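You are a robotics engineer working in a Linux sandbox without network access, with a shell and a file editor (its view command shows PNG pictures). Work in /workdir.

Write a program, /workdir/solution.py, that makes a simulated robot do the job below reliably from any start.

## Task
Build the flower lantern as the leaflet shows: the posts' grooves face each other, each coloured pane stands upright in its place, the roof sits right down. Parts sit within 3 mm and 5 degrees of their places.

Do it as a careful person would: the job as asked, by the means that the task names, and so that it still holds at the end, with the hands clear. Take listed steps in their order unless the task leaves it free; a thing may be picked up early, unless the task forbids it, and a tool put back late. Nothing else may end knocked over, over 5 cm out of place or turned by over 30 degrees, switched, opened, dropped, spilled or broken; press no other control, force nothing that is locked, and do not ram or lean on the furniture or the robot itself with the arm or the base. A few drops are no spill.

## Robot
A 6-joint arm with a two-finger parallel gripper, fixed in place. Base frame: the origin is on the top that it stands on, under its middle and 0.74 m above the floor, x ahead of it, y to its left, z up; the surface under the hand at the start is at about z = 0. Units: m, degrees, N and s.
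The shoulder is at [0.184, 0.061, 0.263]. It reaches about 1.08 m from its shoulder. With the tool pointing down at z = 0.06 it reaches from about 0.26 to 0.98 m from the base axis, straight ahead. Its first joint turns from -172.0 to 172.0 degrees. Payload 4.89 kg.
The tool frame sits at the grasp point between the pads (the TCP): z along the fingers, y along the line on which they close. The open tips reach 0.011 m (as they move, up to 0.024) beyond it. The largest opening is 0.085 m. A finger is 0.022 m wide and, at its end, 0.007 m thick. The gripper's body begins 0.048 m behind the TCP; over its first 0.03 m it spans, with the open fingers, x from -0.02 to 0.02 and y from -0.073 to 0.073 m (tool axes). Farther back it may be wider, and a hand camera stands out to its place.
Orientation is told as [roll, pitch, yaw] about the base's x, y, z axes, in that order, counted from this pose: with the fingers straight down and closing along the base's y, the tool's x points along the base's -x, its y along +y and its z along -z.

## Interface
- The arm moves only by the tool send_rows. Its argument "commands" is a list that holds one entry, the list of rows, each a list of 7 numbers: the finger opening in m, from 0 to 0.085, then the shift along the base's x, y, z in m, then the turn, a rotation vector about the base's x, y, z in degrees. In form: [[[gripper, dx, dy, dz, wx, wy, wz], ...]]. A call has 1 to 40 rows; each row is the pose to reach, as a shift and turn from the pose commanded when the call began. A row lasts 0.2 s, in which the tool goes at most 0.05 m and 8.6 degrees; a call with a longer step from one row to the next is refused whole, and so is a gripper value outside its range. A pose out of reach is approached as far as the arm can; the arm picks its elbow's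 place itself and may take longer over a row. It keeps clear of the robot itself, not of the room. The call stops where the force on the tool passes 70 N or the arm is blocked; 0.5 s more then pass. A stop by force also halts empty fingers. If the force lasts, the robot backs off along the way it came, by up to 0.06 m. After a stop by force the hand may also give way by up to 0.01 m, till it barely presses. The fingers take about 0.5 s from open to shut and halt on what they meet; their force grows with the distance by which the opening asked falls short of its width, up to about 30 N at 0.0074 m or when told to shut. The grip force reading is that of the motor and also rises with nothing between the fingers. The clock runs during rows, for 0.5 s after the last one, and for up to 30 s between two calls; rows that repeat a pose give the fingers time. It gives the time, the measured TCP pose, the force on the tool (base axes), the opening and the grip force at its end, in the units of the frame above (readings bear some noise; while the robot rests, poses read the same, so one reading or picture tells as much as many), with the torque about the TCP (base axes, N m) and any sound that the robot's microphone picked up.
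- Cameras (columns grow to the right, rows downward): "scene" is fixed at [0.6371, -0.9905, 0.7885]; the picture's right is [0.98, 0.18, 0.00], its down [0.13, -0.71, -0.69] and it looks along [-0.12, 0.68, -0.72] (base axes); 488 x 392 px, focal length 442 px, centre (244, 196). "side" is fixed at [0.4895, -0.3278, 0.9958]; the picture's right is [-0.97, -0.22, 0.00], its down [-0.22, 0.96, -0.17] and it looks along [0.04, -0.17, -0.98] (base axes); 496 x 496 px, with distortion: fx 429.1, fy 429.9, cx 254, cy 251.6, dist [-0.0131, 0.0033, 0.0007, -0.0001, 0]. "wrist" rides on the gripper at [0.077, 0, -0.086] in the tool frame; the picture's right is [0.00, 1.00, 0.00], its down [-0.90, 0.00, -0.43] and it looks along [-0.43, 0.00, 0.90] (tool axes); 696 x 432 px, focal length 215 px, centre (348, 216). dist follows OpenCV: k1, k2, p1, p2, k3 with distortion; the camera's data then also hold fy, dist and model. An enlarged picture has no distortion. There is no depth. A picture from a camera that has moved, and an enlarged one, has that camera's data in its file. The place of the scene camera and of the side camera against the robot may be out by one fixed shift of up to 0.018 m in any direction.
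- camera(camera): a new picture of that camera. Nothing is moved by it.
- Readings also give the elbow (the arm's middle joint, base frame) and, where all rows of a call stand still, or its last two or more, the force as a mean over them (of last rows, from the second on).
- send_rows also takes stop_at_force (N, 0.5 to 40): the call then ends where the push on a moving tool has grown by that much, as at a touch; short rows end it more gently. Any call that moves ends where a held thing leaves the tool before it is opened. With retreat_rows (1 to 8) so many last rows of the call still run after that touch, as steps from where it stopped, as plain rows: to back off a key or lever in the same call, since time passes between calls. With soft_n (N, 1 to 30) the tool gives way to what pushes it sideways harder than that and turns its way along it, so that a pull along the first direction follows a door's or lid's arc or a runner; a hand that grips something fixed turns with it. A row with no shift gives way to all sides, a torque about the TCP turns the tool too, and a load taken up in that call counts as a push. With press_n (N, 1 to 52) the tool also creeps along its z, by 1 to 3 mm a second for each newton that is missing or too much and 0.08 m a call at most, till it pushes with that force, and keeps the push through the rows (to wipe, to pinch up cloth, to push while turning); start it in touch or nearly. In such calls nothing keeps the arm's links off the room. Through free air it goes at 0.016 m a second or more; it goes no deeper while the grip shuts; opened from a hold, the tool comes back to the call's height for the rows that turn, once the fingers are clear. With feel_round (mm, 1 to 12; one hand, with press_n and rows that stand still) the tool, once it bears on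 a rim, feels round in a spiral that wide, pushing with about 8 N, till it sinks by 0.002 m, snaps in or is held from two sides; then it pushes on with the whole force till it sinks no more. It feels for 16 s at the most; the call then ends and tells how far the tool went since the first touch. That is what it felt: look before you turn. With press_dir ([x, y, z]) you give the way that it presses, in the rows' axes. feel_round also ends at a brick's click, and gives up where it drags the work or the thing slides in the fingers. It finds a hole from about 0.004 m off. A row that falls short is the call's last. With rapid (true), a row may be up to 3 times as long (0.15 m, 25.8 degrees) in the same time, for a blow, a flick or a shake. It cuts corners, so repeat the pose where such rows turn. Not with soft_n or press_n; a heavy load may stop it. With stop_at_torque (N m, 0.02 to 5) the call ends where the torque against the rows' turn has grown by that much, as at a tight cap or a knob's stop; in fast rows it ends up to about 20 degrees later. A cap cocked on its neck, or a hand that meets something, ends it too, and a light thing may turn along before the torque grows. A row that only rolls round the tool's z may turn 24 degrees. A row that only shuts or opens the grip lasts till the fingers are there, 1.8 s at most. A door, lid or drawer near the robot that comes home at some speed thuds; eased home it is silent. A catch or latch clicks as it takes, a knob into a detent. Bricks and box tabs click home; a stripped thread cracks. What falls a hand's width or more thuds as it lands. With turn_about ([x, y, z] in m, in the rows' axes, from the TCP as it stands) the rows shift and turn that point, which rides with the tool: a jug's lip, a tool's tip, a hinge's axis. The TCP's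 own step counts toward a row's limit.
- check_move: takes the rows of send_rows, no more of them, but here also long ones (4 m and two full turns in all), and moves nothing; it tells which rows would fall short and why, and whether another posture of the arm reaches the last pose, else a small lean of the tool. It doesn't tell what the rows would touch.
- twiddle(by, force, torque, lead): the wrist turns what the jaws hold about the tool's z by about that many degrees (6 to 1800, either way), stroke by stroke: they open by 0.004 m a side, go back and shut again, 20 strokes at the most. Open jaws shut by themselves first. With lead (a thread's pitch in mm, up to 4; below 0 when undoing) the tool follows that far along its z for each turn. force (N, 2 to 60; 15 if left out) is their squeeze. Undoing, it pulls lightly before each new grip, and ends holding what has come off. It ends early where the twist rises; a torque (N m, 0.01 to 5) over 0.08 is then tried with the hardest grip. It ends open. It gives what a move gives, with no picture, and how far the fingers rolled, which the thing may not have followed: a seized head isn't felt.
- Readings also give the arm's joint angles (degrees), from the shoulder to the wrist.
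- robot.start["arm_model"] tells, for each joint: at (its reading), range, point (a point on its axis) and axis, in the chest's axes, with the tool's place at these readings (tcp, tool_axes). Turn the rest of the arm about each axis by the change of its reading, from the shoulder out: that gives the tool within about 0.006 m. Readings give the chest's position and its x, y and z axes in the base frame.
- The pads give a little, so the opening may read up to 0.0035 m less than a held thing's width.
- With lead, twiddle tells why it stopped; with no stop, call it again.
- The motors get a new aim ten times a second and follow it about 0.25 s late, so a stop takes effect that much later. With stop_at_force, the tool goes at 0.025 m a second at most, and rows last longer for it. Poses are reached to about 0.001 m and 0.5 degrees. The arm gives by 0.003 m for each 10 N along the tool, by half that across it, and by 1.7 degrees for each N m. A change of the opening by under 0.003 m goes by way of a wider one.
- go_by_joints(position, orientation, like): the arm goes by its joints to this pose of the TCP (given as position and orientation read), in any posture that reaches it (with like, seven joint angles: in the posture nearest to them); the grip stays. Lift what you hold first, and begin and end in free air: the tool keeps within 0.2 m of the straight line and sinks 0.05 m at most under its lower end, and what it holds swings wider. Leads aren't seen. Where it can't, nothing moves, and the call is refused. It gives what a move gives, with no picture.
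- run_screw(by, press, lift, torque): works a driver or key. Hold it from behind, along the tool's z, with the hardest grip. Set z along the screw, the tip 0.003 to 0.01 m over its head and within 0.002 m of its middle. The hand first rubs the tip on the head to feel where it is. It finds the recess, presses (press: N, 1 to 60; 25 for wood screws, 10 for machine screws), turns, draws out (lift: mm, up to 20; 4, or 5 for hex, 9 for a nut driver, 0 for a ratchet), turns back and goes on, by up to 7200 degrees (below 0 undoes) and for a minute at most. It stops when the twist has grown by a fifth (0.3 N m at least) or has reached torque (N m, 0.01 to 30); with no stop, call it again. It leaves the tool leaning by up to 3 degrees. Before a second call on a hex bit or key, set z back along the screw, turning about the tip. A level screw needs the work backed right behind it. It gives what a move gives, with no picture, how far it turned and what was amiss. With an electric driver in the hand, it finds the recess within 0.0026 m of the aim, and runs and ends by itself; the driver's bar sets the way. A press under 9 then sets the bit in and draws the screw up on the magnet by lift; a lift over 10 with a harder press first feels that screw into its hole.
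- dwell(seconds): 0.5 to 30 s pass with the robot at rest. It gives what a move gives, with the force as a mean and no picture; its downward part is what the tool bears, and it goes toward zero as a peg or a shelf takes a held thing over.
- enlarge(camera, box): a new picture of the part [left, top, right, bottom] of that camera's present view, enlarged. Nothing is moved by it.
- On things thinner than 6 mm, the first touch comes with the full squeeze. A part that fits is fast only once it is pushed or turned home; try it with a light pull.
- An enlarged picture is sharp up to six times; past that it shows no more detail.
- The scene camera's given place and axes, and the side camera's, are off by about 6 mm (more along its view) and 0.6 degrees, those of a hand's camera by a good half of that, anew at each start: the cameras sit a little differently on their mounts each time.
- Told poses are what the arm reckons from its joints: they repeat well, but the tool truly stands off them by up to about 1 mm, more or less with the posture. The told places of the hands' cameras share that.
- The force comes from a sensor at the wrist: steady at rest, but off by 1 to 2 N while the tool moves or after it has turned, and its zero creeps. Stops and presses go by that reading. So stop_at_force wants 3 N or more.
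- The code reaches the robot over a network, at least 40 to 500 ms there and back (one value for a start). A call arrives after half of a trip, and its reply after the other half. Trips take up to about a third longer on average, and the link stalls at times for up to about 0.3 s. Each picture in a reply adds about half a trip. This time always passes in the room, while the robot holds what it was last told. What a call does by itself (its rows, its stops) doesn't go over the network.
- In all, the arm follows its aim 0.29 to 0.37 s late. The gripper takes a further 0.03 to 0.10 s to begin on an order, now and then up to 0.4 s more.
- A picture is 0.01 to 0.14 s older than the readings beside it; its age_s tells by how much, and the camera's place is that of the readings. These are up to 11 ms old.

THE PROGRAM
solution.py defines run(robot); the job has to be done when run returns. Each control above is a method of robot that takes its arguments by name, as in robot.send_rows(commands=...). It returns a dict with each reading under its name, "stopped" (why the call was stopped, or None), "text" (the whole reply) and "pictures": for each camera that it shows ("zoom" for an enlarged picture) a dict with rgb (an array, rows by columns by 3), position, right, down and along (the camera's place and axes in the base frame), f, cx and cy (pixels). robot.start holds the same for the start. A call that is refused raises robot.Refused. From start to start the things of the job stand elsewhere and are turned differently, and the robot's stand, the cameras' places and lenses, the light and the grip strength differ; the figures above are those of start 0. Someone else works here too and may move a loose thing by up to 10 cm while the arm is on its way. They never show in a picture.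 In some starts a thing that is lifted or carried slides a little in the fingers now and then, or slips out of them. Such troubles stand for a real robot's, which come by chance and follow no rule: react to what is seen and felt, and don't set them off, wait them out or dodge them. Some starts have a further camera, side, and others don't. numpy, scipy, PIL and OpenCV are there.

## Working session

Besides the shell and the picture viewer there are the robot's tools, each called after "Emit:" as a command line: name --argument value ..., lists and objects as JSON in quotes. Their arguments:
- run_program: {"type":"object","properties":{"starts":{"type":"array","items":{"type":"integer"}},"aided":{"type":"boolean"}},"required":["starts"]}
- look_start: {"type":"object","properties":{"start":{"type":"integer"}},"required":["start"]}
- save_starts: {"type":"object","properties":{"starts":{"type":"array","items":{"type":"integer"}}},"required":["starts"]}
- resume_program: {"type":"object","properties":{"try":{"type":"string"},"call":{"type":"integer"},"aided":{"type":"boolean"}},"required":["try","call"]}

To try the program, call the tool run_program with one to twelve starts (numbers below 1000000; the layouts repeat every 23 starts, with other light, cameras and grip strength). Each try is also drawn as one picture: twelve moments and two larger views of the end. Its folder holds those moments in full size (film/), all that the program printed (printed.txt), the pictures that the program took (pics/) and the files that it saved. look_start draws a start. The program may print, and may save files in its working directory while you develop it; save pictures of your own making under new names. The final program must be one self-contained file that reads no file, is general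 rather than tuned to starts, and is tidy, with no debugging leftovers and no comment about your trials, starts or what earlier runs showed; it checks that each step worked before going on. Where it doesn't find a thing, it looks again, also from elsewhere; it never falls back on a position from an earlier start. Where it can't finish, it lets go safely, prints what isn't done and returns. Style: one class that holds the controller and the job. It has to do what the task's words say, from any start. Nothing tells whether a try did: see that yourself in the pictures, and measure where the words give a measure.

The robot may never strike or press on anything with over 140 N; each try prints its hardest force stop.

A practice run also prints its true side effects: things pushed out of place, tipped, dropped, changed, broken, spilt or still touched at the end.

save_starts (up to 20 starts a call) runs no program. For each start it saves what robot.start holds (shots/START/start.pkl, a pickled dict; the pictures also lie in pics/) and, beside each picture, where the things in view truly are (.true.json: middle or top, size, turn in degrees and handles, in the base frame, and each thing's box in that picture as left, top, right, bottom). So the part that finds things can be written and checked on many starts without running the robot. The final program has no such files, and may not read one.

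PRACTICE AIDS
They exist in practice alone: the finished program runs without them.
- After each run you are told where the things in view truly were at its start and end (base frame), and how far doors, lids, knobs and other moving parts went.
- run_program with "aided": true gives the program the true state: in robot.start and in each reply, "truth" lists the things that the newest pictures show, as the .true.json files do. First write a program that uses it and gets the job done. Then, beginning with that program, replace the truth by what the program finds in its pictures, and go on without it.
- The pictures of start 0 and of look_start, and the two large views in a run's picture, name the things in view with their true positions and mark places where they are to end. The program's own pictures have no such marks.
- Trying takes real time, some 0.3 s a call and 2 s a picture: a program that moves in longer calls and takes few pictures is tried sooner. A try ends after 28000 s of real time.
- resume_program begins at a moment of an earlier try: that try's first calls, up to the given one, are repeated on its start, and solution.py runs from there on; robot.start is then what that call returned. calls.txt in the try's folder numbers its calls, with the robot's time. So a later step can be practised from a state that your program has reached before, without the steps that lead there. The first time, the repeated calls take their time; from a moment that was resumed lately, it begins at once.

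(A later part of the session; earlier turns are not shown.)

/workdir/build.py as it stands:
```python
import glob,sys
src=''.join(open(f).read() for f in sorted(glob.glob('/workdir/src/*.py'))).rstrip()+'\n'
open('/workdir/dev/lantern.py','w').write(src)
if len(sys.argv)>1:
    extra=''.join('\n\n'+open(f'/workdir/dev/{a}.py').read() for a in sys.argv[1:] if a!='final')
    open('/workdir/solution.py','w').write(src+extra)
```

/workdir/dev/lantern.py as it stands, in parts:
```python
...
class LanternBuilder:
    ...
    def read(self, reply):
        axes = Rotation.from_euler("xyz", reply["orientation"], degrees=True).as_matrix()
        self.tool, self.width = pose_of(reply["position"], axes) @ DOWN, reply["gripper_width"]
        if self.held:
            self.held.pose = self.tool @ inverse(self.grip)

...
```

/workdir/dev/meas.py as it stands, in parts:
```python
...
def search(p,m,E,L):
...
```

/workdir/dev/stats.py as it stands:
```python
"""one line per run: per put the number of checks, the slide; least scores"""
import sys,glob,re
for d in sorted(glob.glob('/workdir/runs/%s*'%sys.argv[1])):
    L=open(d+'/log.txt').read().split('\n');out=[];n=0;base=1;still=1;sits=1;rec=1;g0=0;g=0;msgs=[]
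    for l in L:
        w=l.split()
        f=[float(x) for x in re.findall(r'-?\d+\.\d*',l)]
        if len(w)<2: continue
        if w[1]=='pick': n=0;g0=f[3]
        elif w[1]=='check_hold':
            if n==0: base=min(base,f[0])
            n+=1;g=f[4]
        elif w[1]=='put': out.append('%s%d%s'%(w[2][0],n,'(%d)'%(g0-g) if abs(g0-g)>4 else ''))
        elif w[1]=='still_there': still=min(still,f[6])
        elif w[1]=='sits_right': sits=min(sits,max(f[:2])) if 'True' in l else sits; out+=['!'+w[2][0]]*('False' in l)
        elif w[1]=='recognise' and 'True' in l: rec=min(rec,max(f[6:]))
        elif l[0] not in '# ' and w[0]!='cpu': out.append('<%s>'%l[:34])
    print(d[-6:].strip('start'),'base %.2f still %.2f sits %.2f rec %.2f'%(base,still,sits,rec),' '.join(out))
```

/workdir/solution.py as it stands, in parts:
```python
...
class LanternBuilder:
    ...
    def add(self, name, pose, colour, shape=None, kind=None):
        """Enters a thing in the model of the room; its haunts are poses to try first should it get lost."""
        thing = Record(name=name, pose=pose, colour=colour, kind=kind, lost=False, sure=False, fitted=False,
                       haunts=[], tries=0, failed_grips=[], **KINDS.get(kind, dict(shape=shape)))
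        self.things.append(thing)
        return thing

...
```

Emit:
run_program --starts '[359,375,388,389,390,391,392,393]'

```text
start 359: the program ran to its end; ended at 580 s after 306 calls; force stops 0; side effects: none; picture: runs/032_start359/film.png
truly, at the start (base frame, m): lantern post middle [0.371, -0.287, 0.08], turned 45.0 degrees; lantern post middle [0.413, -0.33, 0.08], turned -45.0 degrees; lantern post middle [0.416, -0.241, 0.08], turned -135.0 degrees; lantern post middle [0.459, -0.284, 0.08], turned 135.0 degrees; pink flower pane middle [0.752, -0.528, 0.067], turned -45.0 degrees; yellow flower pane middle [0.675, -0.605, 0.067], turned -45.0 degrees; green flower pane middle [0.791, -0.489, 0.067], turned -45.0 degrees; blue flower pane middle [0.713, -0.566, 0.067], turned -45.0 degrees; battery candle middle [0.374, -0.351, 0.033], turned -40.0 degrees; lantern roof middle [0.552, -0.24, 0.038], turned -45.0 degrees; lantern leaflet middle [0.767, -0.157, 0.133], turned -45.0 degrees
truly, at the end (base frame, m): lantern post middle [0.561, -0.49, 0.095], turned 45.0 degrees; lantern post middle [0.5, -0.429, 0.095], turned -45.0 degrees; lantern post middle [0.561, -0.368, 0.095], turned -135.0 degrees; lantern post middle [0.622, -0.429, 0.095], turned 135.0 degrees; pink flower pane middle [0.531, -0.459, 0.098], turned -45.0 degrees; yellow flower pane middle [0.592, -0.459, 0.098], turned -135.0 degrees; green flower pane middle [0.591, -0.399, 0.098], turned -45.0 degrees; blue flower pane middle [0.531, -0.398, 0.098], turned -135.0 degrees; battery candle middle [0.561, -0.429, 0.067], turned -100.0 degrees; lantern roof middle [0.562, -0.429, 0.182], turned -45.0 degrees; lantern base middle [0.561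, -0.429, 0.029], turned -45.0 degrees; lantern work board middle [0.6, -0.39, 0.017], turned -45.0 degrees
The lantern is built.
cpu 32

start 375: the program ran to its end; ended at 480 s after 312 calls; force stops 0; side effects: none; picture: runs/032_start375/film.png
truly, at the start (base frame, m): lantern post middle [0.264, -0.393, 0.08], turned 45.0 degrees; lantern post middle [0.307, -0.436, 0.08], turned -45.0 degrees; lantern post middle [0.31, -0.347, 0.08], turned -135.0 degrees; lantern post middle [0.353, -0.39, 0.08], turned 135.0 degrees; pink flower pane middle [0.646, -0.634, 0.067], turned -45.0 degrees; yellow flower pane middle [0.568, -0.711, 0.067], turned -45.0 degrees; green flower pane middle [0.685, -0.595, 0.067], turned -45.0 degrees; blue flower pane middle [0.607, -0.672, 0.067], turned -45.0 degrees; battery candle middle [0.6, -0.577, 0.033], turned -45.0 degrees; lantern roof middle [0.446, -0.346, 0.038], turned -45.0 degrees; lantern base middle [0.455, -0.535, 0.029], turned -45.0 degrees; lantern work board middle [0.494, -0.496, 0.017], turned -45.0 degrees
truly, at the end (base frame, m): lantern post middle [0.455, -0.595, 0.095], turned 45.0 degrees; lantern post middle [0.394, -0.534, 0.095], turned -45.0 degrees; lantern post middle [0.455, -0.474, 0.095], turned -135.0 degrees; lantern post middle [0.516, -0.535, 0.095], turned 135.0 degrees; pink flower pane middle [0.424, -0.565, 0.098], turned -45.0 degrees; yellow flower pane middle [0.486, -0.565, 0.098], turned -135.0 degrees; green flower pane middle [0.485, -0.504, 0.098], turned -45.0 degrees; blue flower pane middle [0.425, -0.504, 0.098], turned -135.0 degrees; battery candle middle [0.456, -0.534, 0.067], turned -45.0 degrees; lantern roof middle [0.455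, -0.535, 0.182], turned -45.0 degrees; lantern base middle [0.455, -0.535, 0.029], turned -45.0 degrees; lantern work board middle [0.494, -0.496, 0.017], turned -45.0 degrees; lantern leaflet middle [0.706, -0.314, 0.133], turned -46.0 degrees
The lantern is built.
cpu 32

start 388: the program ran to its end; ended at 521 s after 334 calls; force stops 0; side effects: none; picture: runs/032_start388/film.png
truly, at the start (base frame, m): lantern post middle [0.371, -0.287, 0.08], turned 45.0 degrees; lantern post middle [0.413, -0.33, 0.08], turned -45.0 degrees; lantern post middle [0.416, -0.241, 0.08], turned -135.0 degrees; lantern post middle [0.459, -0.284, 0.08], turned 135.0 degrees; pink flower pane middle [0.752, -0.528, 0.067], turned -45.0 degrees; yellow flower pane middle [0.675, -0.605, 0.067], turned -45.0 degrees; green flower pane middle [0.791, -0.489, 0.067], turned -45.0 degrees; blue flower pane middle [0.713, -0.566, 0.067], turned -45.0 degrees; battery candle middle [0.783, -0.403, 0.033], turned -12.0 degrees; lantern roof middle [0.552, -0.24, 0.038], turned -45.0 degrees; lantern leaflet middle [0.786, -0.188, 0.133], turned -45.0 degrees; lantern work board middle [0.6, -0.39, 0.017], turned -45.0 degrees; lantern base middle [0.561, -0.429, 0.029], turned -45.0 degrees
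truly, at the end (base frame, m): lantern post middle [0.561, -0.489, 0.095], turned 45.0 degrees; lantern post middle [0.501, -0.428, 0.095], turned -45.0 degrees; lantern post middle [0.562, -0.368, 0.095], turned -135.0 degrees; lantern post middle [0.622, -0.429, 0.095], turned 135.0 degrees; pink flower pane middle [0.531, -0.459, 0.098], turned -45.0 degrees; yellow flower pane middle [0.592, -0.458, 0.098], turned -135.0 degrees; green flower pane middle [0.592, -0.398, 0.098], turned -45.0 degrees; blue flower pane middle [0.531, -0.398, 0.098], turned -135.0 degrees; battery candle middle [0.561, -0.428, 0.067], turned -72.0 degrees; lantern roof middle [0.562, -0.428, 0.182], turned -45.0 degrees; lantern base middle [0.561, -0.428, 0.029], turned -45.0 degrees; lantern work board middle [0.6, -0.39, 0.017], turned -45.0 degrees
post: it slipped out of the fingers
The lantern is built.
cpu 36

start 389: the program ran to its end; ended at 491 s after 306 calls; force stops 0; side effects: none; picture: runs/032_start389/film.png
truly, at the start (base frame, m): lantern post middle [0.335, -0.252, 0.08], turned 45.0 degrees; lantern post middle [0.378, -0.294, 0.08], turned -45.0 degrees; lantern post middle [0.381, -0.206, 0.08], turned -135.0 degrees; lantern post middle [0.424, -0.248, 0.08], turned 135.0 degrees; pink flower pane middle [0.717, -0.492, 0.067], turned -45.0 degrees; yellow flower pane middle [0.639, -0.57, 0.067], turned -45.0 degrees; green flower pane middle [0.756, -0.453, 0.067], turned -45.0 degrees; blue flower pane middle [0.678, -0.531, 0.067], turned -45.0 degrees; battery candle middle [0.496, -0.565, 0.024], turned -136.0 degrees; lantern roof middle [0.474, -0.165, 0.038], turned -124.0 degrees; lantern base middle [0.526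, -0.393, 0.029], turned -45.0 degrees; lantern work board middle [0.565, -0.354, 0.017], turned -45.0 degrees
truly, at the end (base frame, m): lantern post middle [0.526, -0.454, 0.095], turned 45.0 degrees; lantern post middle [0.465, -0.393, 0.095], turned -45.0 degrees; lantern post middle [0.526, -0.332, 0.095], turned -135.0 degrees; lantern post middle [0.587, -0.393, 0.095], turned 135.0 degrees; pink flower pane middle [0.495, -0.423, 0.098], turned -45.0 degrees; yellow flower pane middle [0.557, -0.423, 0.098], turned -135.0 degrees; green flower pane middle [0.556, -0.363, 0.098], turned -45.0 degrees; blue flower pane middle [0.496, -0.362, 0.098], turned -135.0 degrees; battery candle middle [0.526, -0.393, 0.067], turned -136.0 degrees; lantern roof middle [0.526, -0.393, 0.182], turned -135.0 degrees; lantern base middle [0.526, -0.393, 0.029], turned -45.0 degrees; lantern work board middle [0.565, -0.354, 0.017], turned -45.0 degrees
The lantern is built.
cpu 34

start 390: the program ran to its end; ended at 454 s after 310 calls; force stops 0; side effects: none; picture: runs/032_start390/film.png
truly, at the start (base frame, m): lantern post middle [0.335, -0.393, 0.08], turned 45.0 degrees; lantern post middle [0.378, -0.436, 0.08], turned -45.0 degrees; lantern post middle [0.381, -0.347, 0.08], turned -135.0 degrees; lantern post middle [0.424, -0.39, 0.08], turned 135.0 degrees; pink flower pane middle [0.717, -0.634, 0.067], turned -45.0 degrees; yellow flower pane middle [0.639, -0.711, 0.067], turned -45.0 degrees; green flower pane middle [0.756, -0.595, 0.067], turned -45.0 degrees; blue flower pane middle [0.678, -0.672, 0.067], turned -45.0 degrees; battery candle middle [0.682, -0.542, 0.033], turned -29.0 degrees; lantern roof middle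 [0.517, -0.346, 0.038], turned -45.0 degrees; lantern leaflet middle [0.745, -0.289, 0.133], turned -46.0 degrees
truly, at the end (base frame, m): lantern post middle [0.526, -0.595, 0.095], turned 45.0 degrees; lantern post middle [0.465, -0.535, 0.095], turned -45.0 degrees; lantern post middle [0.526, -0.474, 0.095], turned -135.0 degrees; lantern post middle [0.587, -0.534, 0.095], turned 135.0 degrees; pink flower pane middle [0.495, -0.565, 0.098], turned -45.0 degrees; yellow flower pane middle [0.556, -0.565, 0.098], turned -135.0 degrees; green flower pane middle [0.556, -0.504, 0.098], turned -45.0 degrees; blue flower pane middle [0.496, -0.504, 0.098], turned -135.0 degrees; battery candle middle [0.526, -0.535, 0.067], turned -28.0 degrees; lantern roof middle [0.527, -0.535, 0.182], turned -45.0 degrees; lantern base middle [0.526, -0.535, 0.029], turned -45.0 degrees; lantern work board middle [0.565, -0.496, 0.017], turned -45.0 degrees
The lantern is built.
cpu 32

start 391: the program ran to its end; ended at 464 s after 306 calls; force stops 0; side effects: none; picture: runs/032_start391/film.png
truly, at the start (base frame, m): lantern post middle [0.371, -0.287, 0.08], turned 45.0 degrees; lantern post middle [0.413, -0.33, 0.08], turned -45.0 degrees; lantern post middle [0.416, -0.241, 0.08], turned -135.0 degrees; lantern post middle [0.459, -0.284, 0.08], turned 135.0 degrees; pink flower pane middle [0.752, -0.528, 0.067], turned -45.0 degrees; yellow flower pane middle [0.675, -0.605, 0.067], turned -45.0 degrees; green flower pane middle [0.791, -0.489, 0.067], turned -45.0 degrees; blue flower pane middle [0.713, -0.566, 0.067], turned -45.0 degrees; battery candle middle [0.517, -0.609, 0.024], turned 115.0 degrees; lantern roof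 middle [0.552, -0.24, 0.038], turned -45.0 degrees; lantern base middle [0.561, -0.429, 0.029], turned -45.0 degrees; lantern work board middle [0.6, -0.39, 0.017], turned -45.0 degrees
truly, at the end (base frame, m): lantern post middle [0.561, -0.489, 0.095], turned 45.0 degrees; lantern post middle [0.501, -0.428, 0.095], turned -45.0 degrees; lantern post middle [0.562, -0.368, 0.095], turned -135.0 degrees; lantern post middle [0.622, -0.429, 0.095], turned 135.0 degrees; pink flower pane middle [0.531, -0.458, 0.098], turned -45.0 degrees; yellow flower pane middle [0.592, -0.459, 0.098], turned -135.0 degrees; green flower pane middle [0.592, -0.398, 0.098], turned -45.0 degrees; blue flower pane middle [0.532, -0.398, 0.098], turned -135.0 degrees; battery candle middle [0.561, -0.428, 0.067], turned 114.0 degrees; lantern roof middle [0.561, -0.429, 0.182], turned -45.0 degrees; lantern base middle [0.561, -0.429, 0.029], turned -45.0 degrees; lantern work board middle [0.6, -0.39, 0.017], turned -45.0 degrees; lantern leaflet middle [0.856, -0.251, 0.133], turned -45.0 degrees
The lantern is built.
cpu 34

start 392: the program ran to its end; ended at 580 s after 306 calls; force stops 0; side effects: none; picture: runs/032_start392/film.png
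truly, at the start (base frame, m): lantern post middle [0.264, -0.393, 0.08], turned 45.0 degrees; lantern post middle [0.307, -0.436, 0.08], turned -45.0 degrees; lantern post middle [0.31, -0.347, 0.08], turned -135.0 degrees; lantern post middle [0.353, -0.39, 0.08], turned 135.0 degrees; pink flower pane middle [0.646, -0.634, 0.067], turned -45.0 degrees; yellow flower pane middle [0.568, -0.711, 0.067], turned -45.0 degrees; green flower pane middle [0.685, -0.595, 0.067], turned -45.0 degrees; blue flower pane middle [0.607, -0.672, 0.067], turned -45.0 degrees; battery candle middle [0.384, -0.726, 0.024], turned 63.0 degrees; lantern roof middle [0.446, -0.346, 0.038], turned -45.0 degrees; lantern base middle [0.455, -0.535, 0.029], turned -45.0 degrees; lantern work board middle [0.494, -0.496, 0.017], turned -45.0 degrees; lantern leaflet middle [0.683, -0.304, 0.133], turned -46.0 degrees
truly, at the end (base frame, m): lantern post middle [0.456, -0.595, 0.095], turned 45.0 degrees; lantern post middle [0.395, -0.535, 0.095], turned -45.0 degrees; lantern post middle [0.455, -0.474, 0.095], turned -135.0 degrees; lantern post middle [0.516, -0.534, 0.095], turned 135.0 degrees; pink flower pane middle [0.425, -0.565, 0.098], turned -45.0 degrees; yellow flower pane middle [0.487, -0.565, 0.098], turned -135.0 degrees; green flower pane middle [0.486, -0.504, 0.098], turned -45.0 degrees; blue flower pane middle [0.425, -0.504, 0.098], turned -135.0 degrees; battery candle middle [0.455, -0.534, 0.067], turned 63.0 degrees; lantern roof middle [0.455, -0.535, 0.182], turned -45.0 degrees; lantern base middle [0.456, -0.535, 0.029], turned -45.0 degrees; lantern work board middle [0.494, -0.496, 0.017], turned -45.0 degrees; lantern leaflet middle [0.683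, -0.304, 0.133], turned -46.0 degrees
The lantern is built.
cpu 34

start 393: the program ran to its end; ended at 511 s after 307 calls; force stops 0; side effects: none; picture: runs/032_start393/film.png
truly, at the start (base frame, m): lantern post middle [0.264, -0.393, 0.08], turned 45.0 degrees; lantern post middle [0.307, -0.436, 0.08], turned -45.0 degrees; lantern post middle [0.31, -0.347, 0.08], turned -135.0 degrees; lantern post middle [0.353, -0.39, 0.08], turned 135.0 degrees; pink flower pane middle [0.646, -0.634, 0.067], turned -45.0 degrees; yellow flower pane middle [0.568, -0.711, 0.067], turned -45.0 degrees; green flower pane middle [0.685, -0.595, 0.067], turned -45.0 degrees; blue flower pane middle [0.607, -0.672, 0.067], turned -45.0 degrees; battery candle middle [0.62, -0.476, 0.033], turned -87.0 degrees; lantern roof middle [0.446, -0.346, 0.038], turned -45.0 degrees; lantern base middle [0.455, -0.535, 0.029], turned -45.0 degrees; lantern work board middle [0.494, -0.496, 0.017], turned -45.0 degrees
truly, at the end (base frame, m): lantern post middle [0.455, -0.596, 0.095], turned 45.0 degrees; lantern post middle [0.394, -0.535, 0.095], turned -45.0 degrees; lantern post middle [0.455, -0.474, 0.095], turned -135.0 degrees; lantern post middle [0.516, -0.535, 0.095], turned 135.0 degrees; pink flower pane middle [0.424, -0.565, 0.098], turned -45.0 degrees; yellow flower pane middle [0.486, -0.565, 0.098], turned -135.0 degrees; green flower pane middle [0.485, -0.504, 0.098], turned -45.0 degrees; blue flower pane middle [0.425, -0.503, 0.098], turned -135.0 degrees; battery candle middle [0.455, -0.535, 0.067], turned -87.0 degrees; lantern roof middle [0.455, -0.534, 0.182], turned -45.0 degrees; lantern base middle [0.455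, -0.535, 0.029], turned -45.0 degrees; lantern work board middle [0.494, -0.496, 0.017], turned -45.0 degrees; lantern leaflet middle [0.715, -0.324, 0.133], turned -47.0 degrees
The lantern is built.
cpu 33
```

```bash
cd /workdir; python dev/stats.py 032
```

```text
359 base 0.58 still 0.64 sits 0.62 rec 0.64 c2 p2 p2 p2 p2 g2 b2 y2(5) p2 r2 <The lantern is built.>
375 base 0.64 still 0.65 sits 0.61 rec 0.68 c2 p2 p2 p2 p2 g2 b3 y2 p3 r2 <The lantern is built.>
388 base 0.55 still 0.65 sits 0.61 rec 0.62 c2 p2 p2(6) p2 <post: it slipped out of the finger> p2 g2 b2(4) y3 p2 r2 <The lantern is built.>
389 base 0.46 still 0.60 sits 0.57 rec 0.66 c2 p2 p2 p2 p2 g2 b2 y2 p2 r2 <The lantern is built.>
390 base 0.56 still 0.65 sits 0.63 rec 0.65 c2 p2 p2 p2 p2(7) g2 b2 y3(4) p2 r2 <The lantern is built.>
391 base 0.62 still 0.64 sits 0.57 rec 0.65 c2 p2 p2 p2 p2 g2 b2 y2 p2 r2 <The lantern is built.>
392 base 0.62 still 0.59 sits 0.58 rec 0.66 c2 p2 p2 p2 p2 g2 b2 y2 p2 r2 <The lantern is built.>
393 base 0.60 still 0.67 sits 0.60 rec 0.67 c2 p2(6) p2 p2 p2 g2 b2 y2(5) p2 r2 <The lantern is built.>
```

```bash
cd /workdir; grep -B3 -A4 "slipped out" runs/032_start388/log.txt | cut -c1-190; for s in 353 364 374; do echo $s; awk '{print $4}' runs/02[89]_start$s/calls.txt | cut -c1 | tr -d '\n' | sed 's/sesesssss/ PICK/g; s/eeesseee/CHK/g'; echo; done; grep -h -B1 -A2 "left the tool" runs/02[24]*/log.txt runs/01*/log.txt runs/02[01]*/log.txt 2>/dev/null | grep -v DROP | cut -c1-150 | head -60
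```

```text
#142 still_there post [-235.4  -24.9   78.8] [  0.   -0.1 -90.3] [0.69 0.72] 
#146 pick post w 0.0161 grip [ -0.   -0.  -56.1] [ -0.   0. -90.] 
   #147 stopped in row 4: the held thing left the tool; the commande [] [0.4167, -0.2409, 0.1994] 229.1
post: it slipped out of the fingers
#157 guesses post 1 [-234.5  -25.4   78.8] [  0.   -0.1 -90.7] 
#163 recognise post True [-234.7  -25.4   79.2] [  0.   -0.1 -90.4] [0.73 0.73 0.63 0.55 0.66] 
#163 plan_move post cost 0.0 w 0.016 rooms [10. 10.] pick [  0.   0. -45.] to base [-43.   43.   51.5] [  0.   0. -90.] lean 0 
#165 still_there post [-234.8  -25.5   79.1] [  0.   -0.1 -90.3] [0.7 0.7] 
353
sssccsesesesesesesesesesesesese PICKCHKssssssese PICKCHKsssssssese PICKCHKsssssssese PICKCHKsssssssese PICKCHKsssssssese PICKCHKsssssssese PICKsssesesesesesese PICKCHKsssssssese PICKCHKsssssssese PICKCHKsssssssesesesese PICKCHKssssssseses
364
sssccsesesesesesesesesesesesese PICKCHKssssssese PICKCHKsssssssese PICKCHKsssssssese PICKCHKsssssssese PICKCHKsssssssese PICKCHKsssssssese PICKCHKsssssssese PICKCHKsssssssese PICKCHKsssssssesesesese PICKsssesesesesesese PICKCHKsssssseses
374
sssccsesesesesesesesesesesesese PICKCHKssssssese PICKCHKsssssssese PICKCHKsssssssese PICKCHKsssssssese PICKCHKsssssssese PICKCHKsssssssese PICKCHKsssseeessssese PICKCHKsssssssese PICKCHKsssssssesesesese PICKssesesesesesese PICKCHKssssssseses
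#292 still_there roof [-140.    71.7   23.1] [-0.   0.1 90. ] [0.82 0.82] 
   #296 stopped in row 7: the held thing left the tool; the commande [] [0.5519, -0.1696, 0.097] 517.9
roof: it slipped out of the fingers
#306 guesses roof 3 [-140.6   72.    24.2] [-0.   0.1 89.9] | [-140.6   72.    24.2] [-0.   0.1 89.9] 
--
#113 pick post w 0.0160 grip [ -0.    0.  -56.1] [0. 0. 0.] 
   #114 stopped in row 6: the held thing left the tool; the commande [] [0.43, -0.5688, 0.192] 196.6
post: it slipped out of the fingers
#124 guesses post 4 [-82.8 -94.8  43.2] [-114.4    1.4   86.8] | [-82.8 -95.1  42.9] [177.4  65.5  -5.5] 
--
#202 pick blue pane w 0.0029 grip [ -0.   0. -45.] [0. 0. 0.] 
   #203 stopped in row 7: the held thing left the tool; the commande [] [0.642, -0.6359, 0.2999] 290.9
blue pane: it slipped out of the fingers
#213 guesses blue pane 5 [205.  -46.2  66.2] [-0.  -0.  -0.2] | [205.  -46.2  66.2] [-0.  -0.  -0.2] 
--
#493 pick post w 0.0160 grip [-23.4   0.  -80.2] [-30.   0. -90.] 
   #494 stopped in row 11: the held thing left the tool; the command [] [0.4417, -0.4594, 0.2376] 811.3
post: it slipped out of the fingers
#504 guesses post 0  
--
#373 still_there yellow pane [  49.1 -200.     0.5] [ -90.    -0.  -178.3] [0.86 0.88] 
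   #376 stopped in row 3: the held thing left the tool; the commande [] [0.4522, -0.6126, 0.0248] 611.2
yellow pane: the fingers missed it
#384 recognise yellow pane False [  53.2 -194.9    1.3] [ -91.    -0.8 -176.8] [0.13] 
--
#306 pick yellow pane w 0.0777 grip [-30.3  -0.  -47.5] [-130.    0.   90.] 
   #307 stopped in row 5: the held thing left the tool; the commande [] [0.5546, -0.6271, 0.1854] 515.2
yellow pane: it slipped out of the fingers
#317 guesses yellow pane 1 [105.4  33.2  10.7] [90.  -0.1  1.4] 
--
#383 pick pink pane w 0.0777 grip [-40.   -0.  -12.9] [ 90.  -0. -90.] 
   #384 stopped in row 4: the held thing left the tool; the commande ['heard: thud'] [0.3455, -0.729, 0.0548] 656.9
pink pane: it slipped out of the fingers
#395 guesses pink pane 4 [  59.8 -240.2    1.3] [89.8  0.9 -0.9] | [  59.7 -240.2    1.5] [90.  -0.1 -0.9] 
--
#511 pick roof w 0.0248 grip [ -0.   -0.  -48.2] [ 0.  0. 90.] 
   #512 stopped in row 9: the held thing left the tool; the commande [] [0.4485, -0.4028, 0.2671] 870.5
roof: it slipped out of the fingers
#522 guesses roof 2 [-139.8   79.1   23.9] [-0.1 -0.  90.1] | [-139.8   79.1   23.9] [-0.1 -0.  90.1] 
```

```bash
cd /workdir; for f in runs/01[6-9]*/log.txt runs/02[0-7]*/log.txt; do python - $f <<'E'
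import sys,re
L=open(sys.argv[1]).read().split('\n')
for i,l in enumerate(L):
    if ' pick ' in l and ' w 0.07' in l and 'plan' not in l:
        plan=[m for m in L[:i] if 'plan_' in m and ' to ' in m][-1]
        res=next((m for m in L[i+1:] if ' put ' in m or (m and m[0] not in '# ')),'')
        sits=next((m for m in L[i+1:i+30] if 'sits_right' in m),'') if ' to base' in plan and ' put ' in res else ''
        print(sys.argv[1][5:17],l.split()[0],re.search(r'grip.*',l).group(0)[:48],'|',re.search(r' to (\w+)',plan).group(1),plan[-8:],'|',' '.join(res.split()[1:5])[:25],sits.split()[4:5])
E
done
```

```text
018_start322 #37 grip [-40.    0.  -11.5] [-90.   0. -90.]  | base lean 90  | put blue pane off ['True']
026_start343 #232 grip [-40.   -0.  -11.5] [ 90.  -0. -90.]  | board  lean 0  | put green pane off []
026_start343 #257 grip [ 10.   -0.  -11.5] [ 90.  -0. -90.]  | base lean 90  | put green pane off ['True']
026_start343 #375 grip [-24.9   0.  -33.8] [-50.   0. -90.]  | base lean 50  | put yellow pane off ['True']
026_start343 #431 grip [ 40.   -0.  -11.5] [ 90.  -0. -90.]  | base lean 90  | put pink pane off ['False']
026_start345 #253 grip [-40.    0.  -11.5] [90.  0. 90.]  | base lean 90  | put blue pane off ['True']
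026_start347 #198 grip [ -0.    0.  -11.5] [90.  0. 90.]  | board  lean 0  | put green pane off []
026_start347 #223 grip [-10.    0.  -11.5] [90.  0. 90.]  | board  lean 0  | put green pane off []
026_start347 #248 grip [ 40.   -0.  -11.5] [90.  0. 90.]  | board  lean 0  | put green pane off []
026_start347 #273 grip [ 40.   -0.  -11.5] [90.  0. 90.]  | board  lean 0  | put green pane off []
026_start347 #298 grip [-10.    0.  -11.5] [90.  0. 90.]  | board  lean 0  | put green pane off []
026_start347 #360 grip [-10.8   0.   -4.6] [80. -0. 90.]  | base lean 80  | put blue pane off ['True']
027_start347 #15 grip [ -0.    0.  -11.5] [90.  0. 90.]  | board  lean 0  | put green pane off []
027_start347 #41 grip [ 40.   -0.  -11.5] [ 90.  -0. -90.]  | base lean 90  | pane: it slipped out []
027_start347 #75 grip [ 40.   -0.  -11.5] [ 90.  -0. -90.]  | base lean 90  | pane: it slipped out []Traceback (most recent call last):
  File "<stdin>", line 5, in <module>
IndexError: list index out of range
Traceback (most recent call last):
  File "<stdin>", line 5, in <module>
IndexError: list index out of range
Traceback (most recent call last):
  File "<stdin>", line 5, in <module>
IndexError: list index out of range
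Traceback (most recent call last):
  File "<stdin>", line 5, in <module>
IndexError: list index out of range
```

```bash
cd /workdir; python build.py final; cp solution.py dev/final_033.py; python - <<'E'
import ast,re,collections
s=open('/workdir/solution.py').read();t=ast.parse(s)
w=collections.Counter(re.findall(r'[A-Za-z_]\w*',s))
names=set()
for n in ast.walk(t):
    if isinstance(n,(ast.FunctionDef,ast.ClassDef)): names.add(n.name)
    if isinstance(n,ast.Name) and isinstance(n.ctx,ast.Store): names.add(n.id)
    if isinstance(n,ast.arg): names.add(n.arg)
print([n for n in names if w[n]<2])
for f in ast.walk(t):
    if isinstance(f,ast.FunctionDef):
        st={n.id for n in ast.walk(f) if isinstance(n,ast.Name) and isinstance(n.ctx,ast.Store)}|{a.arg for a in f.args.args}
        ld={n.id for n in ast.walk(f) if isinstance(n,ast.Name) and isinstance(n.ctx,ast.Load)}
        if st-ld-{'_','self'}: print(f.name,st-ld)
print(max(map(len,s.split('\n'))))
E
grep -nE "open\(|pickle|truth|imwrite|\bprint\(" solution.py; grep -nE "#" solution.py | grep -v -- "-----" | cut -c1-150; grep -niE "\b(trial|start|run)s?\b" solution.py | grep -E '"""|#' | cut -c1-150
```

```text
['run', '__init__']
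120
1293:                    print(f"{part.name}: {trouble}")
1296:            print("The lantern is built.")
1299:            print(f"Not done, because {trouble}. Still to be fitted: {left}.")
185:# The board's frame: x from the posts' stand to the panes' rack, y toward the rail and the leaflet.
200:HELD_PANE = shape_of([PANE.solids[0] / MM], fewest=18)  # seen edge on, its short edges tell the most
209:# The leaflet's design, in the frame of the base's top.
216:# Ranges of hue and saturation, and the least brightness, once the table is made grey.
535:WIDEST_SWING = 107  # beyond it the forearm meets the mast on the robot's foot
674:# For each kind of part: its shape, the turns that leave it the same, the ways it can lie, how far it
675:# sinks into its place, and its grips.
688:RETREAT = ((0, 0), (0.02, 0), (0.04, 0), (0.04, 0.035), (0.04, 0.08))  # the open hand's way: off the part, and up
815:        sight = unit(Z + (0.2 if self.held else -0.12) * X)  # past the fingers and what they hold
1024:        for grip in part.failed_grips[1:]:  # after two failures, a grip from another side is worth more effort
1170:            starts.append((part.pose, 0.35, 0.06))  # the last measurement stands unless another fits clearly better
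571:    """Tool poses from the start to the end, no more than the step and the swing apart."""
1170:            starts.append((part.pose, 0.35, 0.06))  # the last measurement stands unless another fits clearly better
```

Emit:
run_program --starts '[10007,20011,30013,40031,50021,60017,70001,80021,90019,123457,456791,987659]'

```text
start 10007: the program ran to its end; ended at 494 s after 306 calls; force stops 0; side effects: none; picture: runs/033_start10007/film.png
truly, at the start (base frame, m): lantern post middle [0.264, -0.393, 0.08], turned 45.0 degrees; lantern post middle [0.307, -0.436, 0.08], turned -45.0 degrees; lantern post middle [0.31, -0.347, 0.08], turned -135.0 degrees; lantern post middle [0.353, -0.39, 0.08], turned 135.0 degrees; pink flower pane middle [0.646, -0.634, 0.067], turned -45.0 degrees; yellow flower pane middle [0.568, -0.711, 0.067], turned -45.0 degrees; green flower pane middle [0.685, -0.595, 0.067], turned -45.0 degrees; blue flower pane middle [0.607, -0.672, 0.067], turned -45.0 degrees; battery candle middle [0.62, -0.476, 0.033], turned -87.0 degrees; lantern roof middle [0.446, -0.346, 0.038], turned -45.0 degrees; lantern base middle [0.455, -0.535, 0.029], turned -45.0 degrees; lantern work board middle [0.494, -0.496, 0.017], turned -45.0 degrees
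truly, at the end (base frame, m): lantern post middle [0.455, -0.596, 0.095], turned 45.0 degrees; lantern post middle [0.395, -0.535, 0.095], turned -45.0 degrees; lantern post middle [0.455, -0.474, 0.095], turned -135.0 degrees; lantern post middle [0.516, -0.535, 0.095], turned 136.0 degrees; pink flower pane middle [0.425, -0.566, 0.098], turned -45.0 degrees; yellow flower pane middle [0.486, -0.565, 0.098], turned -135.0 degrees; green flower pane middle [0.485, -0.504, 0.098], turned -45.0 degrees; blue flower pane middle [0.425, -0.505, 0.098], turned -135.0 degrees; battery candle middle [0.456, -0.535, 0.067], turned -87.0 degrees; lantern roof middle [0.455, -0.535, 0.182], turned -45.0 degrees; lantern base middle [0.455, -0.535, 0.029], turned -45.0 degrees; lantern work board middle [0.494, -0.496, 0.017], turned -45.0 degrees; lantern leaflet middle [0.715, -0.324, 0.133], turned -47.0 degrees
The lantern is built.

start 20011: the program ran to its end; ended at 522 s after 306 calls; force stops 0; side effects: none; picture: runs/033_start20011/film.png
truly, at the start (base frame, m): lantern post middle [0.264, -0.393, 0.08], turned 45.0 degrees; lantern post middle [0.307, -0.436, 0.08], turned -45.0 degrees; lantern post middle [0.31, -0.347, 0.08], turned -135.0 degrees; lantern post middle [0.353, -0.39, 0.08], turned 135.0 degrees; pink flower pane middle [0.646, -0.634, 0.067], turned -45.0 degrees; yellow flower pane middle [0.568, -0.711, 0.067], turned -45.0 degrees; green flower pane middle [0.685, -0.595, 0.067], turned -45.0 degrees; blue flower pane middle [0.607, -0.672, 0.067], turned -45.0 degrees; battery candle middle [0.384, -0.726, 0.024], turned 63.0 degrees; lantern roof middle [0.446, -0.346, 0.038], turned -45.0 degrees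; lantern base middle [0.455, -0.535, 0.029], turned -45.0 degrees; lantern work board middle [0.494, -0.496, 0.017], turned -45.0 degrees; lantern leaflet middle [0.683, -0.304, 0.133], turned -46.0 degrees
truly, at the end (base frame, m): lantern post middle [0.456, -0.595, 0.095], turned 45.0 degrees; lantern post middle [0.395, -0.534, 0.095], turned -45.0 degrees; lantern post middle [0.456, -0.474, 0.095], turned -135.0 degrees; lantern post middle [0.516, -0.534, 0.095], turned 135.0 degrees; pink flower pane middle [0.425, -0.565, 0.098], turned -45.0 degrees; yellow flower pane middle [0.487, -0.564, 0.098], turned -135.0 degrees; green flower pane middle [0.486, -0.504, 0.098], turned -45.0 degrees; blue flower pane middle [0.426, -0.504, 0.098], turned -135.0 degrees; battery candle middle [0.456, -0.534, 0.067], turned 63.0 degrees; lantern roof middle [0.456, -0.534, 0.182], turned -45.0 degrees; lantern base middle [0.456, -0.534, 0.029], turned -45.0 degrees; lantern work board middle [0.494, -0.496, 0.017], turned -45.0 degrees; lantern leaflet middle [0.683, -0.304, 0.133], turned -46.0 degrees
The lantern is built.

start 30013: the program ran to its end; ended at 527 s after 311 calls; force stops 0; side effects: none; picture: runs/033_start30013/film.png
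truly, at the start (base frame, m): lantern post middle [0.335, -0.252, 0.08], turned 45.0 degrees; lantern post middle [0.378, -0.294, 0.08], turned -45.0 degrees; lantern post middle [0.381, -0.206, 0.08], turned -135.0 degrees; lantern post middle [0.424, -0.248, 0.08], turned 135.0 degrees; pink flower pane middle [0.717, -0.492, 0.067], turned -45.0 degrees; yellow flower pane middle [0.639, -0.57, 0.067], turned -45.0 degrees; green flower pane middle [0.756, -0.453, 0.067], turned -45.0 degrees; blue flower pane middle [0.678, -0.531, 0.067], turned -45.0 degrees; battery candle middle [0.496, -0.565, 0.024], turned -136.0 degrees; lantern roof middle [0.474, -0.165, 0.038], turned -124.0 degrees
truly, at the end (base frame, m): lantern post middle [0.526, -0.454, 0.095], turned 45.0 degrees; lantern post middle [0.466, -0.393, 0.095], turned -45.0 degrees; lantern post middle [0.527, -0.332, 0.095], turned -135.0 degrees; lantern post middle [0.587, -0.393, 0.095], turned 135.0 degrees; pink flower pane middle [0.496, -0.423, 0.098], turned -45.0 degrees; yellow flower pane middle [0.557, -0.423, 0.098], turned -135.0 degrees; green flower pane middle [0.557, -0.363, 0.098], turned -45.0 degrees; blue flower pane middle [0.496, -0.362, 0.098], turned -135.0 degrees; battery candle middle [0.526, -0.393, 0.067], turned -136.0 degrees; lantern roof middle [0.527, -0.393, 0.182], turned -135.0 degrees; lantern base middle [0.526, -0.393, 0.029], turned -45.0 degrees; lantern work board middle [0.565, -0.354, 0.017], turned -45.0 degrees
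The lantern is built.

start 40031: the program ran to its end; ended at 568 s after 331 calls; force stops 0; side effects: none; picture: runs/033_start40031/film.png
truly, at the start (base frame, m): lantern post middle [0.3, -0.429, 0.08], turned 45.0 degrees; lantern post middle [0.342, -0.471, 0.08], turned -45.0 degrees; lantern post middle [0.346, -0.383, 0.08], turned -135.0 degrees; lantern post middle [0.388, -0.425, 0.08], turned 135.0 degrees; pink flower pane middle [0.682, -0.669, 0.067], turned -45.0 degrees; yellow flower pane middle [0.604, -0.747, 0.067], turned -45.0 degrees; green flower pane middle [0.721, -0.63, 0.067], turned -45.0 degrees; blue flower pane middle [0.643, -0.708, 0.067], turned -45.0 degrees; battery candle middle [0.601, -0.622, 0.033], turned 147.0 degrees; lantern roof middle [0.445, -0.345, 0.038], turned 37.0 degrees; lantern base middle [0.491, -0.57, 0.029], turned -45.0 degrees; lantern work board middle [0.53, -0.531, 0.017], turned -45.0 degrees
truly, at the end (base frame, m): lantern post middle [0.491, -0.631, 0.095], turned 45.0 degrees; lantern post middle [0.43, -0.57, 0.095], turned -45.0 degrees; lantern post middle [0.491, -0.509, 0.095], turned -135.0 degrees; lantern post middle [0.552, -0.57, 0.095], turned 135.0 degrees; pink flower pane middle [0.461, -0.601, 0.098], turned -45.0 degrees; yellow flower pane middle [0.522, -0.6, 0.098], turned -135.0 degrees; green flower pane middle [0.521, -0.539, 0.098], turned -45.0 degrees; blue flower pane middle [0.461, -0.539, 0.098], turned -135.0 degrees; battery candle middle [0.491, -0.57, 0.067], turned 147.0 degrees; lantern roof middle [0.491, -0.57, 0.182], turned 45.0 degrees; lantern base middle [0.491, -0.57, 0.029], turned -45.0 degrees; lantern work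 board middle [0.53, -0.531, 0.017], turned -45.0 degrees
roof: it slipped out of the fingers
The lantern is built.

start 50021: the program ran to its end; ended at 475 s after 307 calls; force stops 0; side effects: none; picture: runs/033_start50021/film.png
truly, at the start (base frame, m): lantern post middle [0.335, -0.393, 0.08], turned 45.0 degrees; lantern post middle [0.378, -0.436, 0.08], turned -45.0 degrees; lantern post middle [0.381, -0.347, 0.08], turned -135.0 degrees; lantern post middle [0.424, -0.39, 0.08], turned 135.0 degrees; pink flower pane middle [0.717, -0.634, 0.067], turned -45.0 degrees; yellow flower pane middle [0.639, -0.711, 0.067], turned -45.0 degrees; green flower pane middle [0.756, -0.595, 0.067], turned -45.0 degrees; blue flower pane middle [0.678, -0.672, 0.067], turned -45.0 degrees; battery candle middle [0.607, -0.598, 0.033], turned 139.0 degrees; lantern roof middle [0.517, -0.346, 0.038], turned -45.0 degrees; lantern base middle [0.526, -0.535, 0.029], turned -45.0 degrees; lantern work board middle [0.565, -0.496, 0.017], turned -45.0 degrees
truly, at the end (base frame, m): lantern post middle [0.526, -0.596, 0.095], turned 45.0 degrees; lantern post middle [0.465, -0.535, 0.095], turned -45.0 degrees; lantern post middle [0.526, -0.474, 0.095], turned -135.0 degrees; lantern post middle [0.587, -0.534, 0.095], turned 135.0 degrees; pink flower pane middle [0.495, -0.565, 0.098], turned -45.0 degrees; yellow flower pane middle [0.557, -0.565, 0.098], turned -135.0 degrees; green flower pane middle [0.557, -0.504, 0.098], turned -45.0 degrees; blue flower pane middle [0.496, -0.504, 0.098], turned -135.0 degrees; battery candle middle [0.526, -0.535, 0.067], turned 139.0 degrees; lantern roof middle [0.527, -0.535,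 0.182], turned -45.0 degrees; lantern base middle [0.526, -0.535, 0.029], turned -45.0 degrees; lantern work board middle [0.565, -0.496, 0.017], turned -45.0 degrees
The lantern is built.

start 60017: the program ran to its end; ended at 569 s after 306 calls; force stops 0; side effects: none; picture: runs/033_start60017/film.png
truly, at the start (base frame, m): lantern post middle [0.3, -0.429, 0.08], turned 45.0 degrees; lantern post middle [0.342, -0.471, 0.08], turned -45.0 degrees; lantern post middle [0.346, -0.383, 0.08], turned -135.0 degrees; lantern post middle [0.388, -0.425, 0.08], turned 135.0 degrees; pink flower pane middle [0.682, -0.669, 0.067], turned -45.0 degrees; yellow flower pane middle [0.604, -0.747, 0.067], turned -45.0 degrees; green flower pane middle [0.721, -0.63, 0.067], turned -45.0 degrees; blue flower pane middle [0.643, -0.708, 0.067], turned -45.0 degrees; battery candle middle [0.613, -0.459, 0.033], turned -11.0 degrees; lantern roof middle [0.482, -0.381, 0.038], turned -45.0 degrees
truly, at the end (base frame, m): lantern post middle [0.491, -0.631, 0.095], turned 45.0 degrees; lantern post middle [0.43, -0.57, 0.095], turned -45.0 degrees; lantern post middle [0.491, -0.509, 0.095], turned -135.0 degrees; lantern post middle [0.552, -0.57, 0.095], turned 135.0 degrees; pink flower pane middle [0.461, -0.6, 0.098], turned -45.0 degrees; yellow flower pane middle [0.522, -0.6, 0.098], turned -135.0 degrees; green flower pane middle [0.521, -0.539, 0.098], turned -45.0 degrees; blue flower pane middle [0.461, -0.539, 0.098], turned -135.0 degrees; battery candle middle [0.491, -0.57, 0.067], turned 3.0 degrees; lantern roof middle [0.491, -0.57, 0.182], turned -45.0 degrees; lantern base middle [0.491, -0.57, 0.029], turned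 -45.0 degrees; lantern work board middle [0.53, -0.531, 0.017], turned -45.0 degrees
The lantern is built.

start 70001: the program ran to its end; ended at 580 s after 306 calls; force stops 0; side effects: none; picture: runs/033_start70001/film.png
truly, at the start (base frame, m): lantern post middle [0.371, -0.287, 0.08], turned 45.0 degrees; lantern post middle [0.413, -0.33, 0.08], turned -45.0 degrees; lantern post middle [0.416, -0.241, 0.08], turned -135.0 degrees; lantern post middle [0.459, -0.284, 0.08], turned 135.0 degrees; pink flower pane middle [0.752, -0.528, 0.067], turned -45.0 degrees; yellow flower pane middle [0.675, -0.605, 0.067], turned -45.0 degrees; green flower pane middle [0.791, -0.489, 0.067], turned -45.0 degrees; blue flower pane middle [0.713, -0.566, 0.067], turned -45.0 degrees; battery candle middle [0.462, -0.487, 0.028], turned 123.0 degrees; lantern roof middle [0.552, -0.24, 0.038], turned -45.0 degrees
truly, at the end (base frame, m): lantern post middle [0.561, -0.49, 0.095], turned 45.0 degrees; lantern post middle [0.501, -0.428, 0.095], turned -45.0 degrees; lantern post middle [0.561, -0.368, 0.095], turned -136.0 degrees; lantern post middle [0.622, -0.429, 0.095], turned 135.0 degrees; pink flower pane middle [0.531, -0.459, 0.098], turned -45.0 degrees; yellow flower pane middle [0.592, -0.459, 0.098], turned -135.0 degrees; green flower pane middle [0.592, -0.399, 0.098], turned -45.0 degrees; blue flower pane middle [0.531, -0.398, 0.098], turned -135.0 degrees; battery candle middle [0.561, -0.428, 0.067], turned 123.0 degrees; lantern roof middle [0.561, -0.429, 0.182], turned -45.0 degrees; lantern base middle [0.561, -0.429, 0.029], turned -45.0 degrees; lantern work board middle [0.6, -0.39, 0.017], turned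 -45.0 degrees; lantern leaflet middle [0.798, -0.199, 0.133], turned -44.0 degrees
The lantern is built.

start 80021: the program ran to its end; ended at 477 s after 321 calls; force stops 0; side effects: none; picture: runs/033_start80021/film.png
truly, at the start (base frame, m): lantern post middle [0.335, -0.322, 0.08], turned 45.0 degrees; lantern post middle [0.378, -0.365, 0.08], turned -45.0 degrees; lantern post middle [0.381, -0.276, 0.08], turned -135.0 degrees; lantern post middle [0.424, -0.319, 0.08], turned 135.0 degrees; pink flower pane middle [0.717, -0.563, 0.067], turned -45.0 degrees; yellow flower pane middle [0.639, -0.641, 0.067], turned -45.0 degrees; green flower pane middle [0.756, -0.524, 0.067], turned -45.0 degrees; blue flower pane middle [0.678, -0.602, 0.067], turned -45.0 degrees; battery candle middle [0.414, -0.626, 0.024], turned -138.0 degrees; lantern roof middle [0.517, -0.275, 0.038], turned -45.0 degrees; lantern base middle [0.526, -0.464, 0.029], turned -45.0 degrees; lantern work board middle [0.565, -0.425, 0.017], turned -45.0 degrees
truly, at the end (base frame, m): lantern post middle [0.526, -0.525, 0.095], turned 45.0 degrees; lantern post middle [0.465, -0.464, 0.095], turned -45.0 degrees; lantern post middle [0.526, -0.403, 0.095], turned -135.0 degrees; lantern post middle [0.587, -0.464, 0.095], turned 135.0 degrees; pink flower pane middle [0.495, -0.494, 0.098], turned -45.0 degrees; yellow flower pane middle [0.557, -0.494, 0.098], turned -135.0 degrees; green flower pane middle [0.557, -0.434, 0.098], turned -45.0 degrees; blue flower pane middle [0.496, -0.433, 0.098], turned -135.0 degrees; battery candle middle [0.526, -0.464, 0.067], turned -138.0 degrees; lantern roof middle [0.526, -0.464, 0.182],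 turned -45.0 degrees; lantern base middle [0.526, -0.464, 0.029], turned -45.0 degrees; lantern work board middle [0.565, -0.425, 0.017], turned -45.0 degrees
The lantern is built.

start 90019: the program ran to its end; ended at 577 s after 362 calls; force stops 0; side effects: none; picture: runs/033_start90019/film.png
truly, at the start (base frame, m): lantern post middle [0.371, -0.287, 0.08], turned 45.0 degrees; lantern post middle [0.413, -0.33, 0.08], turned -45.0 degrees; lantern post middle [0.416, -0.241, 0.08], turned -135.0 degrees; lantern post middle [0.459, -0.284, 0.08], turned 135.0 degrees; pink flower pane middle [0.752, -0.528, 0.067], turned -45.0 degrees; yellow flower pane middle [0.675, -0.605, 0.067], turned -45.0 degrees; green flower pane middle [0.791, -0.489, 0.067], turned -45.0 degrees; blue flower pane middle [0.713, -0.566, 0.067], turned -45.0 degrees; battery candle middle [0.783, -0.403, 0.033], turned -12.0 degrees; lantern roof middle [0.552, -0.24, 0.038], turned -45.0 degrees; lantern base middle [0.561, -0.429, 0.029], turned -45.0 degrees; lantern work board middle [0.6, -0.39, 0.017], turned -45.0 degrees; lantern leaflet middle [0.786, -0.188, 0.133], turned -45.0 degrees
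truly, at the end (base frame, m): lantern post middle [0.562, -0.489, 0.095], turned 45.0 degrees; lantern post middle [0.501, -0.429, 0.095], turned -45.0 degrees; lantern post middle [0.562, -0.368, 0.095], turned -135.0 degrees; lantern post middle [0.623, -0.428, 0.095], turned 135.0 degrees; pink flower pane middle [0.531, -0.459, 0.098], turned -45.0 degrees; yellow flower pane middle [0.593, -0.459, 0.098], turned -135.0 degrees; green flower pane middle [0.592, -0.398, 0.098], turned -45.0 degrees; blue flower pane middle [0.532, -0.398, 0.098], turned -135.0 degrees; battery candle middle [0.561, -0.429, 0.067], turned -72.0 degrees; lantern roof middle [0.562, -0.429, 0.182], turned -45.0 degrees; lantern base middle [0.562, -0.428, 0.029], turned -45.0 degrees; lantern work board middle [0.6, -0.39, 0.017], turned -45.0 degrees
The lantern is built.

start 123457: the program ran to its end; ended at 466 s after 306 calls; force stops 0; side effects: none; picture: runs/033_start123457/film.png
truly, at the start (base frame, m): lantern post middle [0.264, -0.393, 0.08], turned 45.0 degrees; lantern post middle [0.307, -0.436, 0.08], turned -45.0 degrees; lantern post middle [0.31, -0.347, 0.08], turned -135.0 degrees; lantern post middle [0.353, -0.39, 0.08], turned 135.0 degrees; pink flower pane middle [0.646, -0.634, 0.067], turned -45.0 degrees; yellow flower pane middle [0.568, -0.711, 0.067], turned -45.0 degrees; green flower pane middle [0.685, -0.595, 0.067], turned -45.0 degrees; blue flower pane middle [0.607, -0.672, 0.067], turned -45.0 degrees; battery candle middle [0.677, -0.53, 0.033], turned -64.0 degrees; lantern roof middle [0.446, -0.346, 0.038], turned -45.0 degrees; lantern base middle [0.455, -0.535, 0.029], turned -45.0 degrees; lantern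 work board middle [0.494, -0.496, 0.017], turned -45.0 degrees
truly, at the end (base frame, m): lantern post middle [0.455, -0.595, 0.095], turned 45.0 degrees; lantern post middle [0.394, -0.535, 0.095], turned -45.0 degrees; lantern post middle [0.456, -0.474, 0.095], turned -135.0 degrees; lantern post middle [0.516, -0.534, 0.095], turned 135.0 degrees; pink flower pane middle [0.425, -0.565, 0.098], turned -45.0 degrees; yellow flower pane middle [0.487, -0.565, 0.098], turned -135.0 degrees; green flower pane middle [0.486, -0.504, 0.098], turned -45.0 degrees; blue flower pane middle [0.425, -0.504, 0.098], turned -135.0 degrees; battery candle middle [0.456, -0.535, 0.067], turned -64.0 degrees; lantern roof middle [0.456, -0.535, 0.182], turned -45.0 degrees; lantern base middle [0.455, -0.535, 0.029], turned -45.0 degrees; lantern work board middle [0.494, -0.496, 0.017], turned -45.0 degrees; lantern leaflet middle [0.747, -0.355, 0.133], turned -47.0 degrees
The lantern is built.

start 456791: the program ran to its end; ended at 471 s after 310 calls; force stops 0; side effects: none; picture: runs/033_start456791/film.png
truly, at the start (base frame, m): lantern post middle [0.3, -0.429, 0.08], turned 45.0 degrees; lantern post middle [0.342, -0.471, 0.08], turned -45.0 degrees; lantern post middle [0.346, -0.383, 0.08], turned -135.0 degrees; lantern post middle [0.388, -0.425, 0.08], turned 135.0 degrees; pink flower pane middle [0.682, -0.669, 0.067], turned -45.0 degrees; yellow flower pane middle [0.604, -0.747, 0.067], turned -45.0 degrees; green flower pane middle [0.721, -0.63, 0.067], turned -45.0 degrees; blue flower pane middle [0.643, -0.708, 0.067], turned -45.0 degrees; battery candle middle [0.601, -0.622, 0.033], turned 147.0 degrees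; lantern roof middle [0.445, -0.345, 0.038], turned 37.0 degrees; lantern base middle [0.491, -0.57, 0.029], turned -45.0 degrees; lantern work board middle [0.53, -0.531, 0.017], turned -45.0 degrees
truly, at the end (base frame, m): lantern post middle [0.491, -0.631, 0.095], turned 45.0 degrees; lantern post middle [0.43, -0.57, 0.095], turned -45.0 degrees; lantern post middle [0.491, -0.509, 0.095], turned -135.0 degrees; lantern post middle [0.552, -0.57, 0.095], turned 135.0 degrees; pink flower pane middle [0.461, -0.601, 0.098], turned -45.0 degrees; yellow flower pane middle [0.521, -0.6, 0.098], turned -135.0 degrees; green flower pane middle [0.521, -0.54, 0.098], turned -45.0 degrees; blue flower pane middle [0.46, -0.539, 0.098], turned -135.0 degrees; battery candle middle [0.491, -0.57, 0.067], turned 147.0 degrees; lantern roof middle [0.491, -0.57, 0.182], turned 45.0 degrees; lantern base middle [0.491, -0.57, 0.029], turned -45.0 degrees; lantern work board middle [0.53, -0.531, 0.017], turned -45.0 degrees
The lantern is built.

start 987659: the program ran to its end; ended at 449 s after 307 calls; force stops 0; side effects: none; picture: runs/033_start987659/film.png
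truly, at the start (base frame, m): lantern post middle [0.264, -0.393, 0.08], turned 45.0 degrees; lantern post middle [0.307, -0.436, 0.08], turned -45.0 degrees; lantern post middle [0.31, -0.347, 0.08], turned -135.0 degrees; lantern post middle [0.353, -0.39, 0.08], turned 135.0 degrees; pink flower pane middle [0.646, -0.634, 0.067], turned -45.0 degrees; yellow flower pane middle [0.568, -0.711, 0.067], turned -45.0 degrees; green flower pane middle [0.685, -0.595, 0.067], turned -45.0 degrees; blue flower pane middle [0.607, -0.672, 0.067], turned -45.0 degrees; battery candle middle [0.677, -0.53, 0.033], turned -64.0 degrees; lantern roof middle [0.446, -0.346, 0.038], turned -45.0 degrees; lantern base middle [0.455, -0.535, 0.029], turned -45.0 degrees; lantern work board middle [0.494, -0.496, 0.017], turned -45.0 degrees
truly, at the end (base frame, m): lantern post middle [0.455, -0.595, 0.095], turned 44.0 degrees; lantern post middle [0.395, -0.535, 0.095], turned -45.0 degrees; lantern post middle [0.456, -0.474, 0.095], turned -135.0 degrees; lantern post middle [0.516, -0.535, 0.095], turned 135.0 degrees; pink flower pane middle [0.425, -0.565, 0.098], turned -45.0 degrees; yellow flower pane middle [0.486, -0.565, 0.098], turned -135.0 degrees; green flower pane middle [0.486, -0.504, 0.098], turned -45.0 degrees; blue flower pane middle [0.426, -0.504, 0.098], turned -135.0 degrees; battery candle middle [0.456, -0.535, 0.067], turned -64.0 degrees; lantern roof middle [0.456, -0.534, 0.182], turned -45.0 degrees; lantern base middle [0.455, -0.535, 0.029], turned -45.0 degrees; lantern work board middle [0.494, -0.496, 0.017], turned -45.0 degrees; lantern leaflet middle [0.747, -0.355, 0.133], turned -47.0 degrees
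The lantern is built.
```

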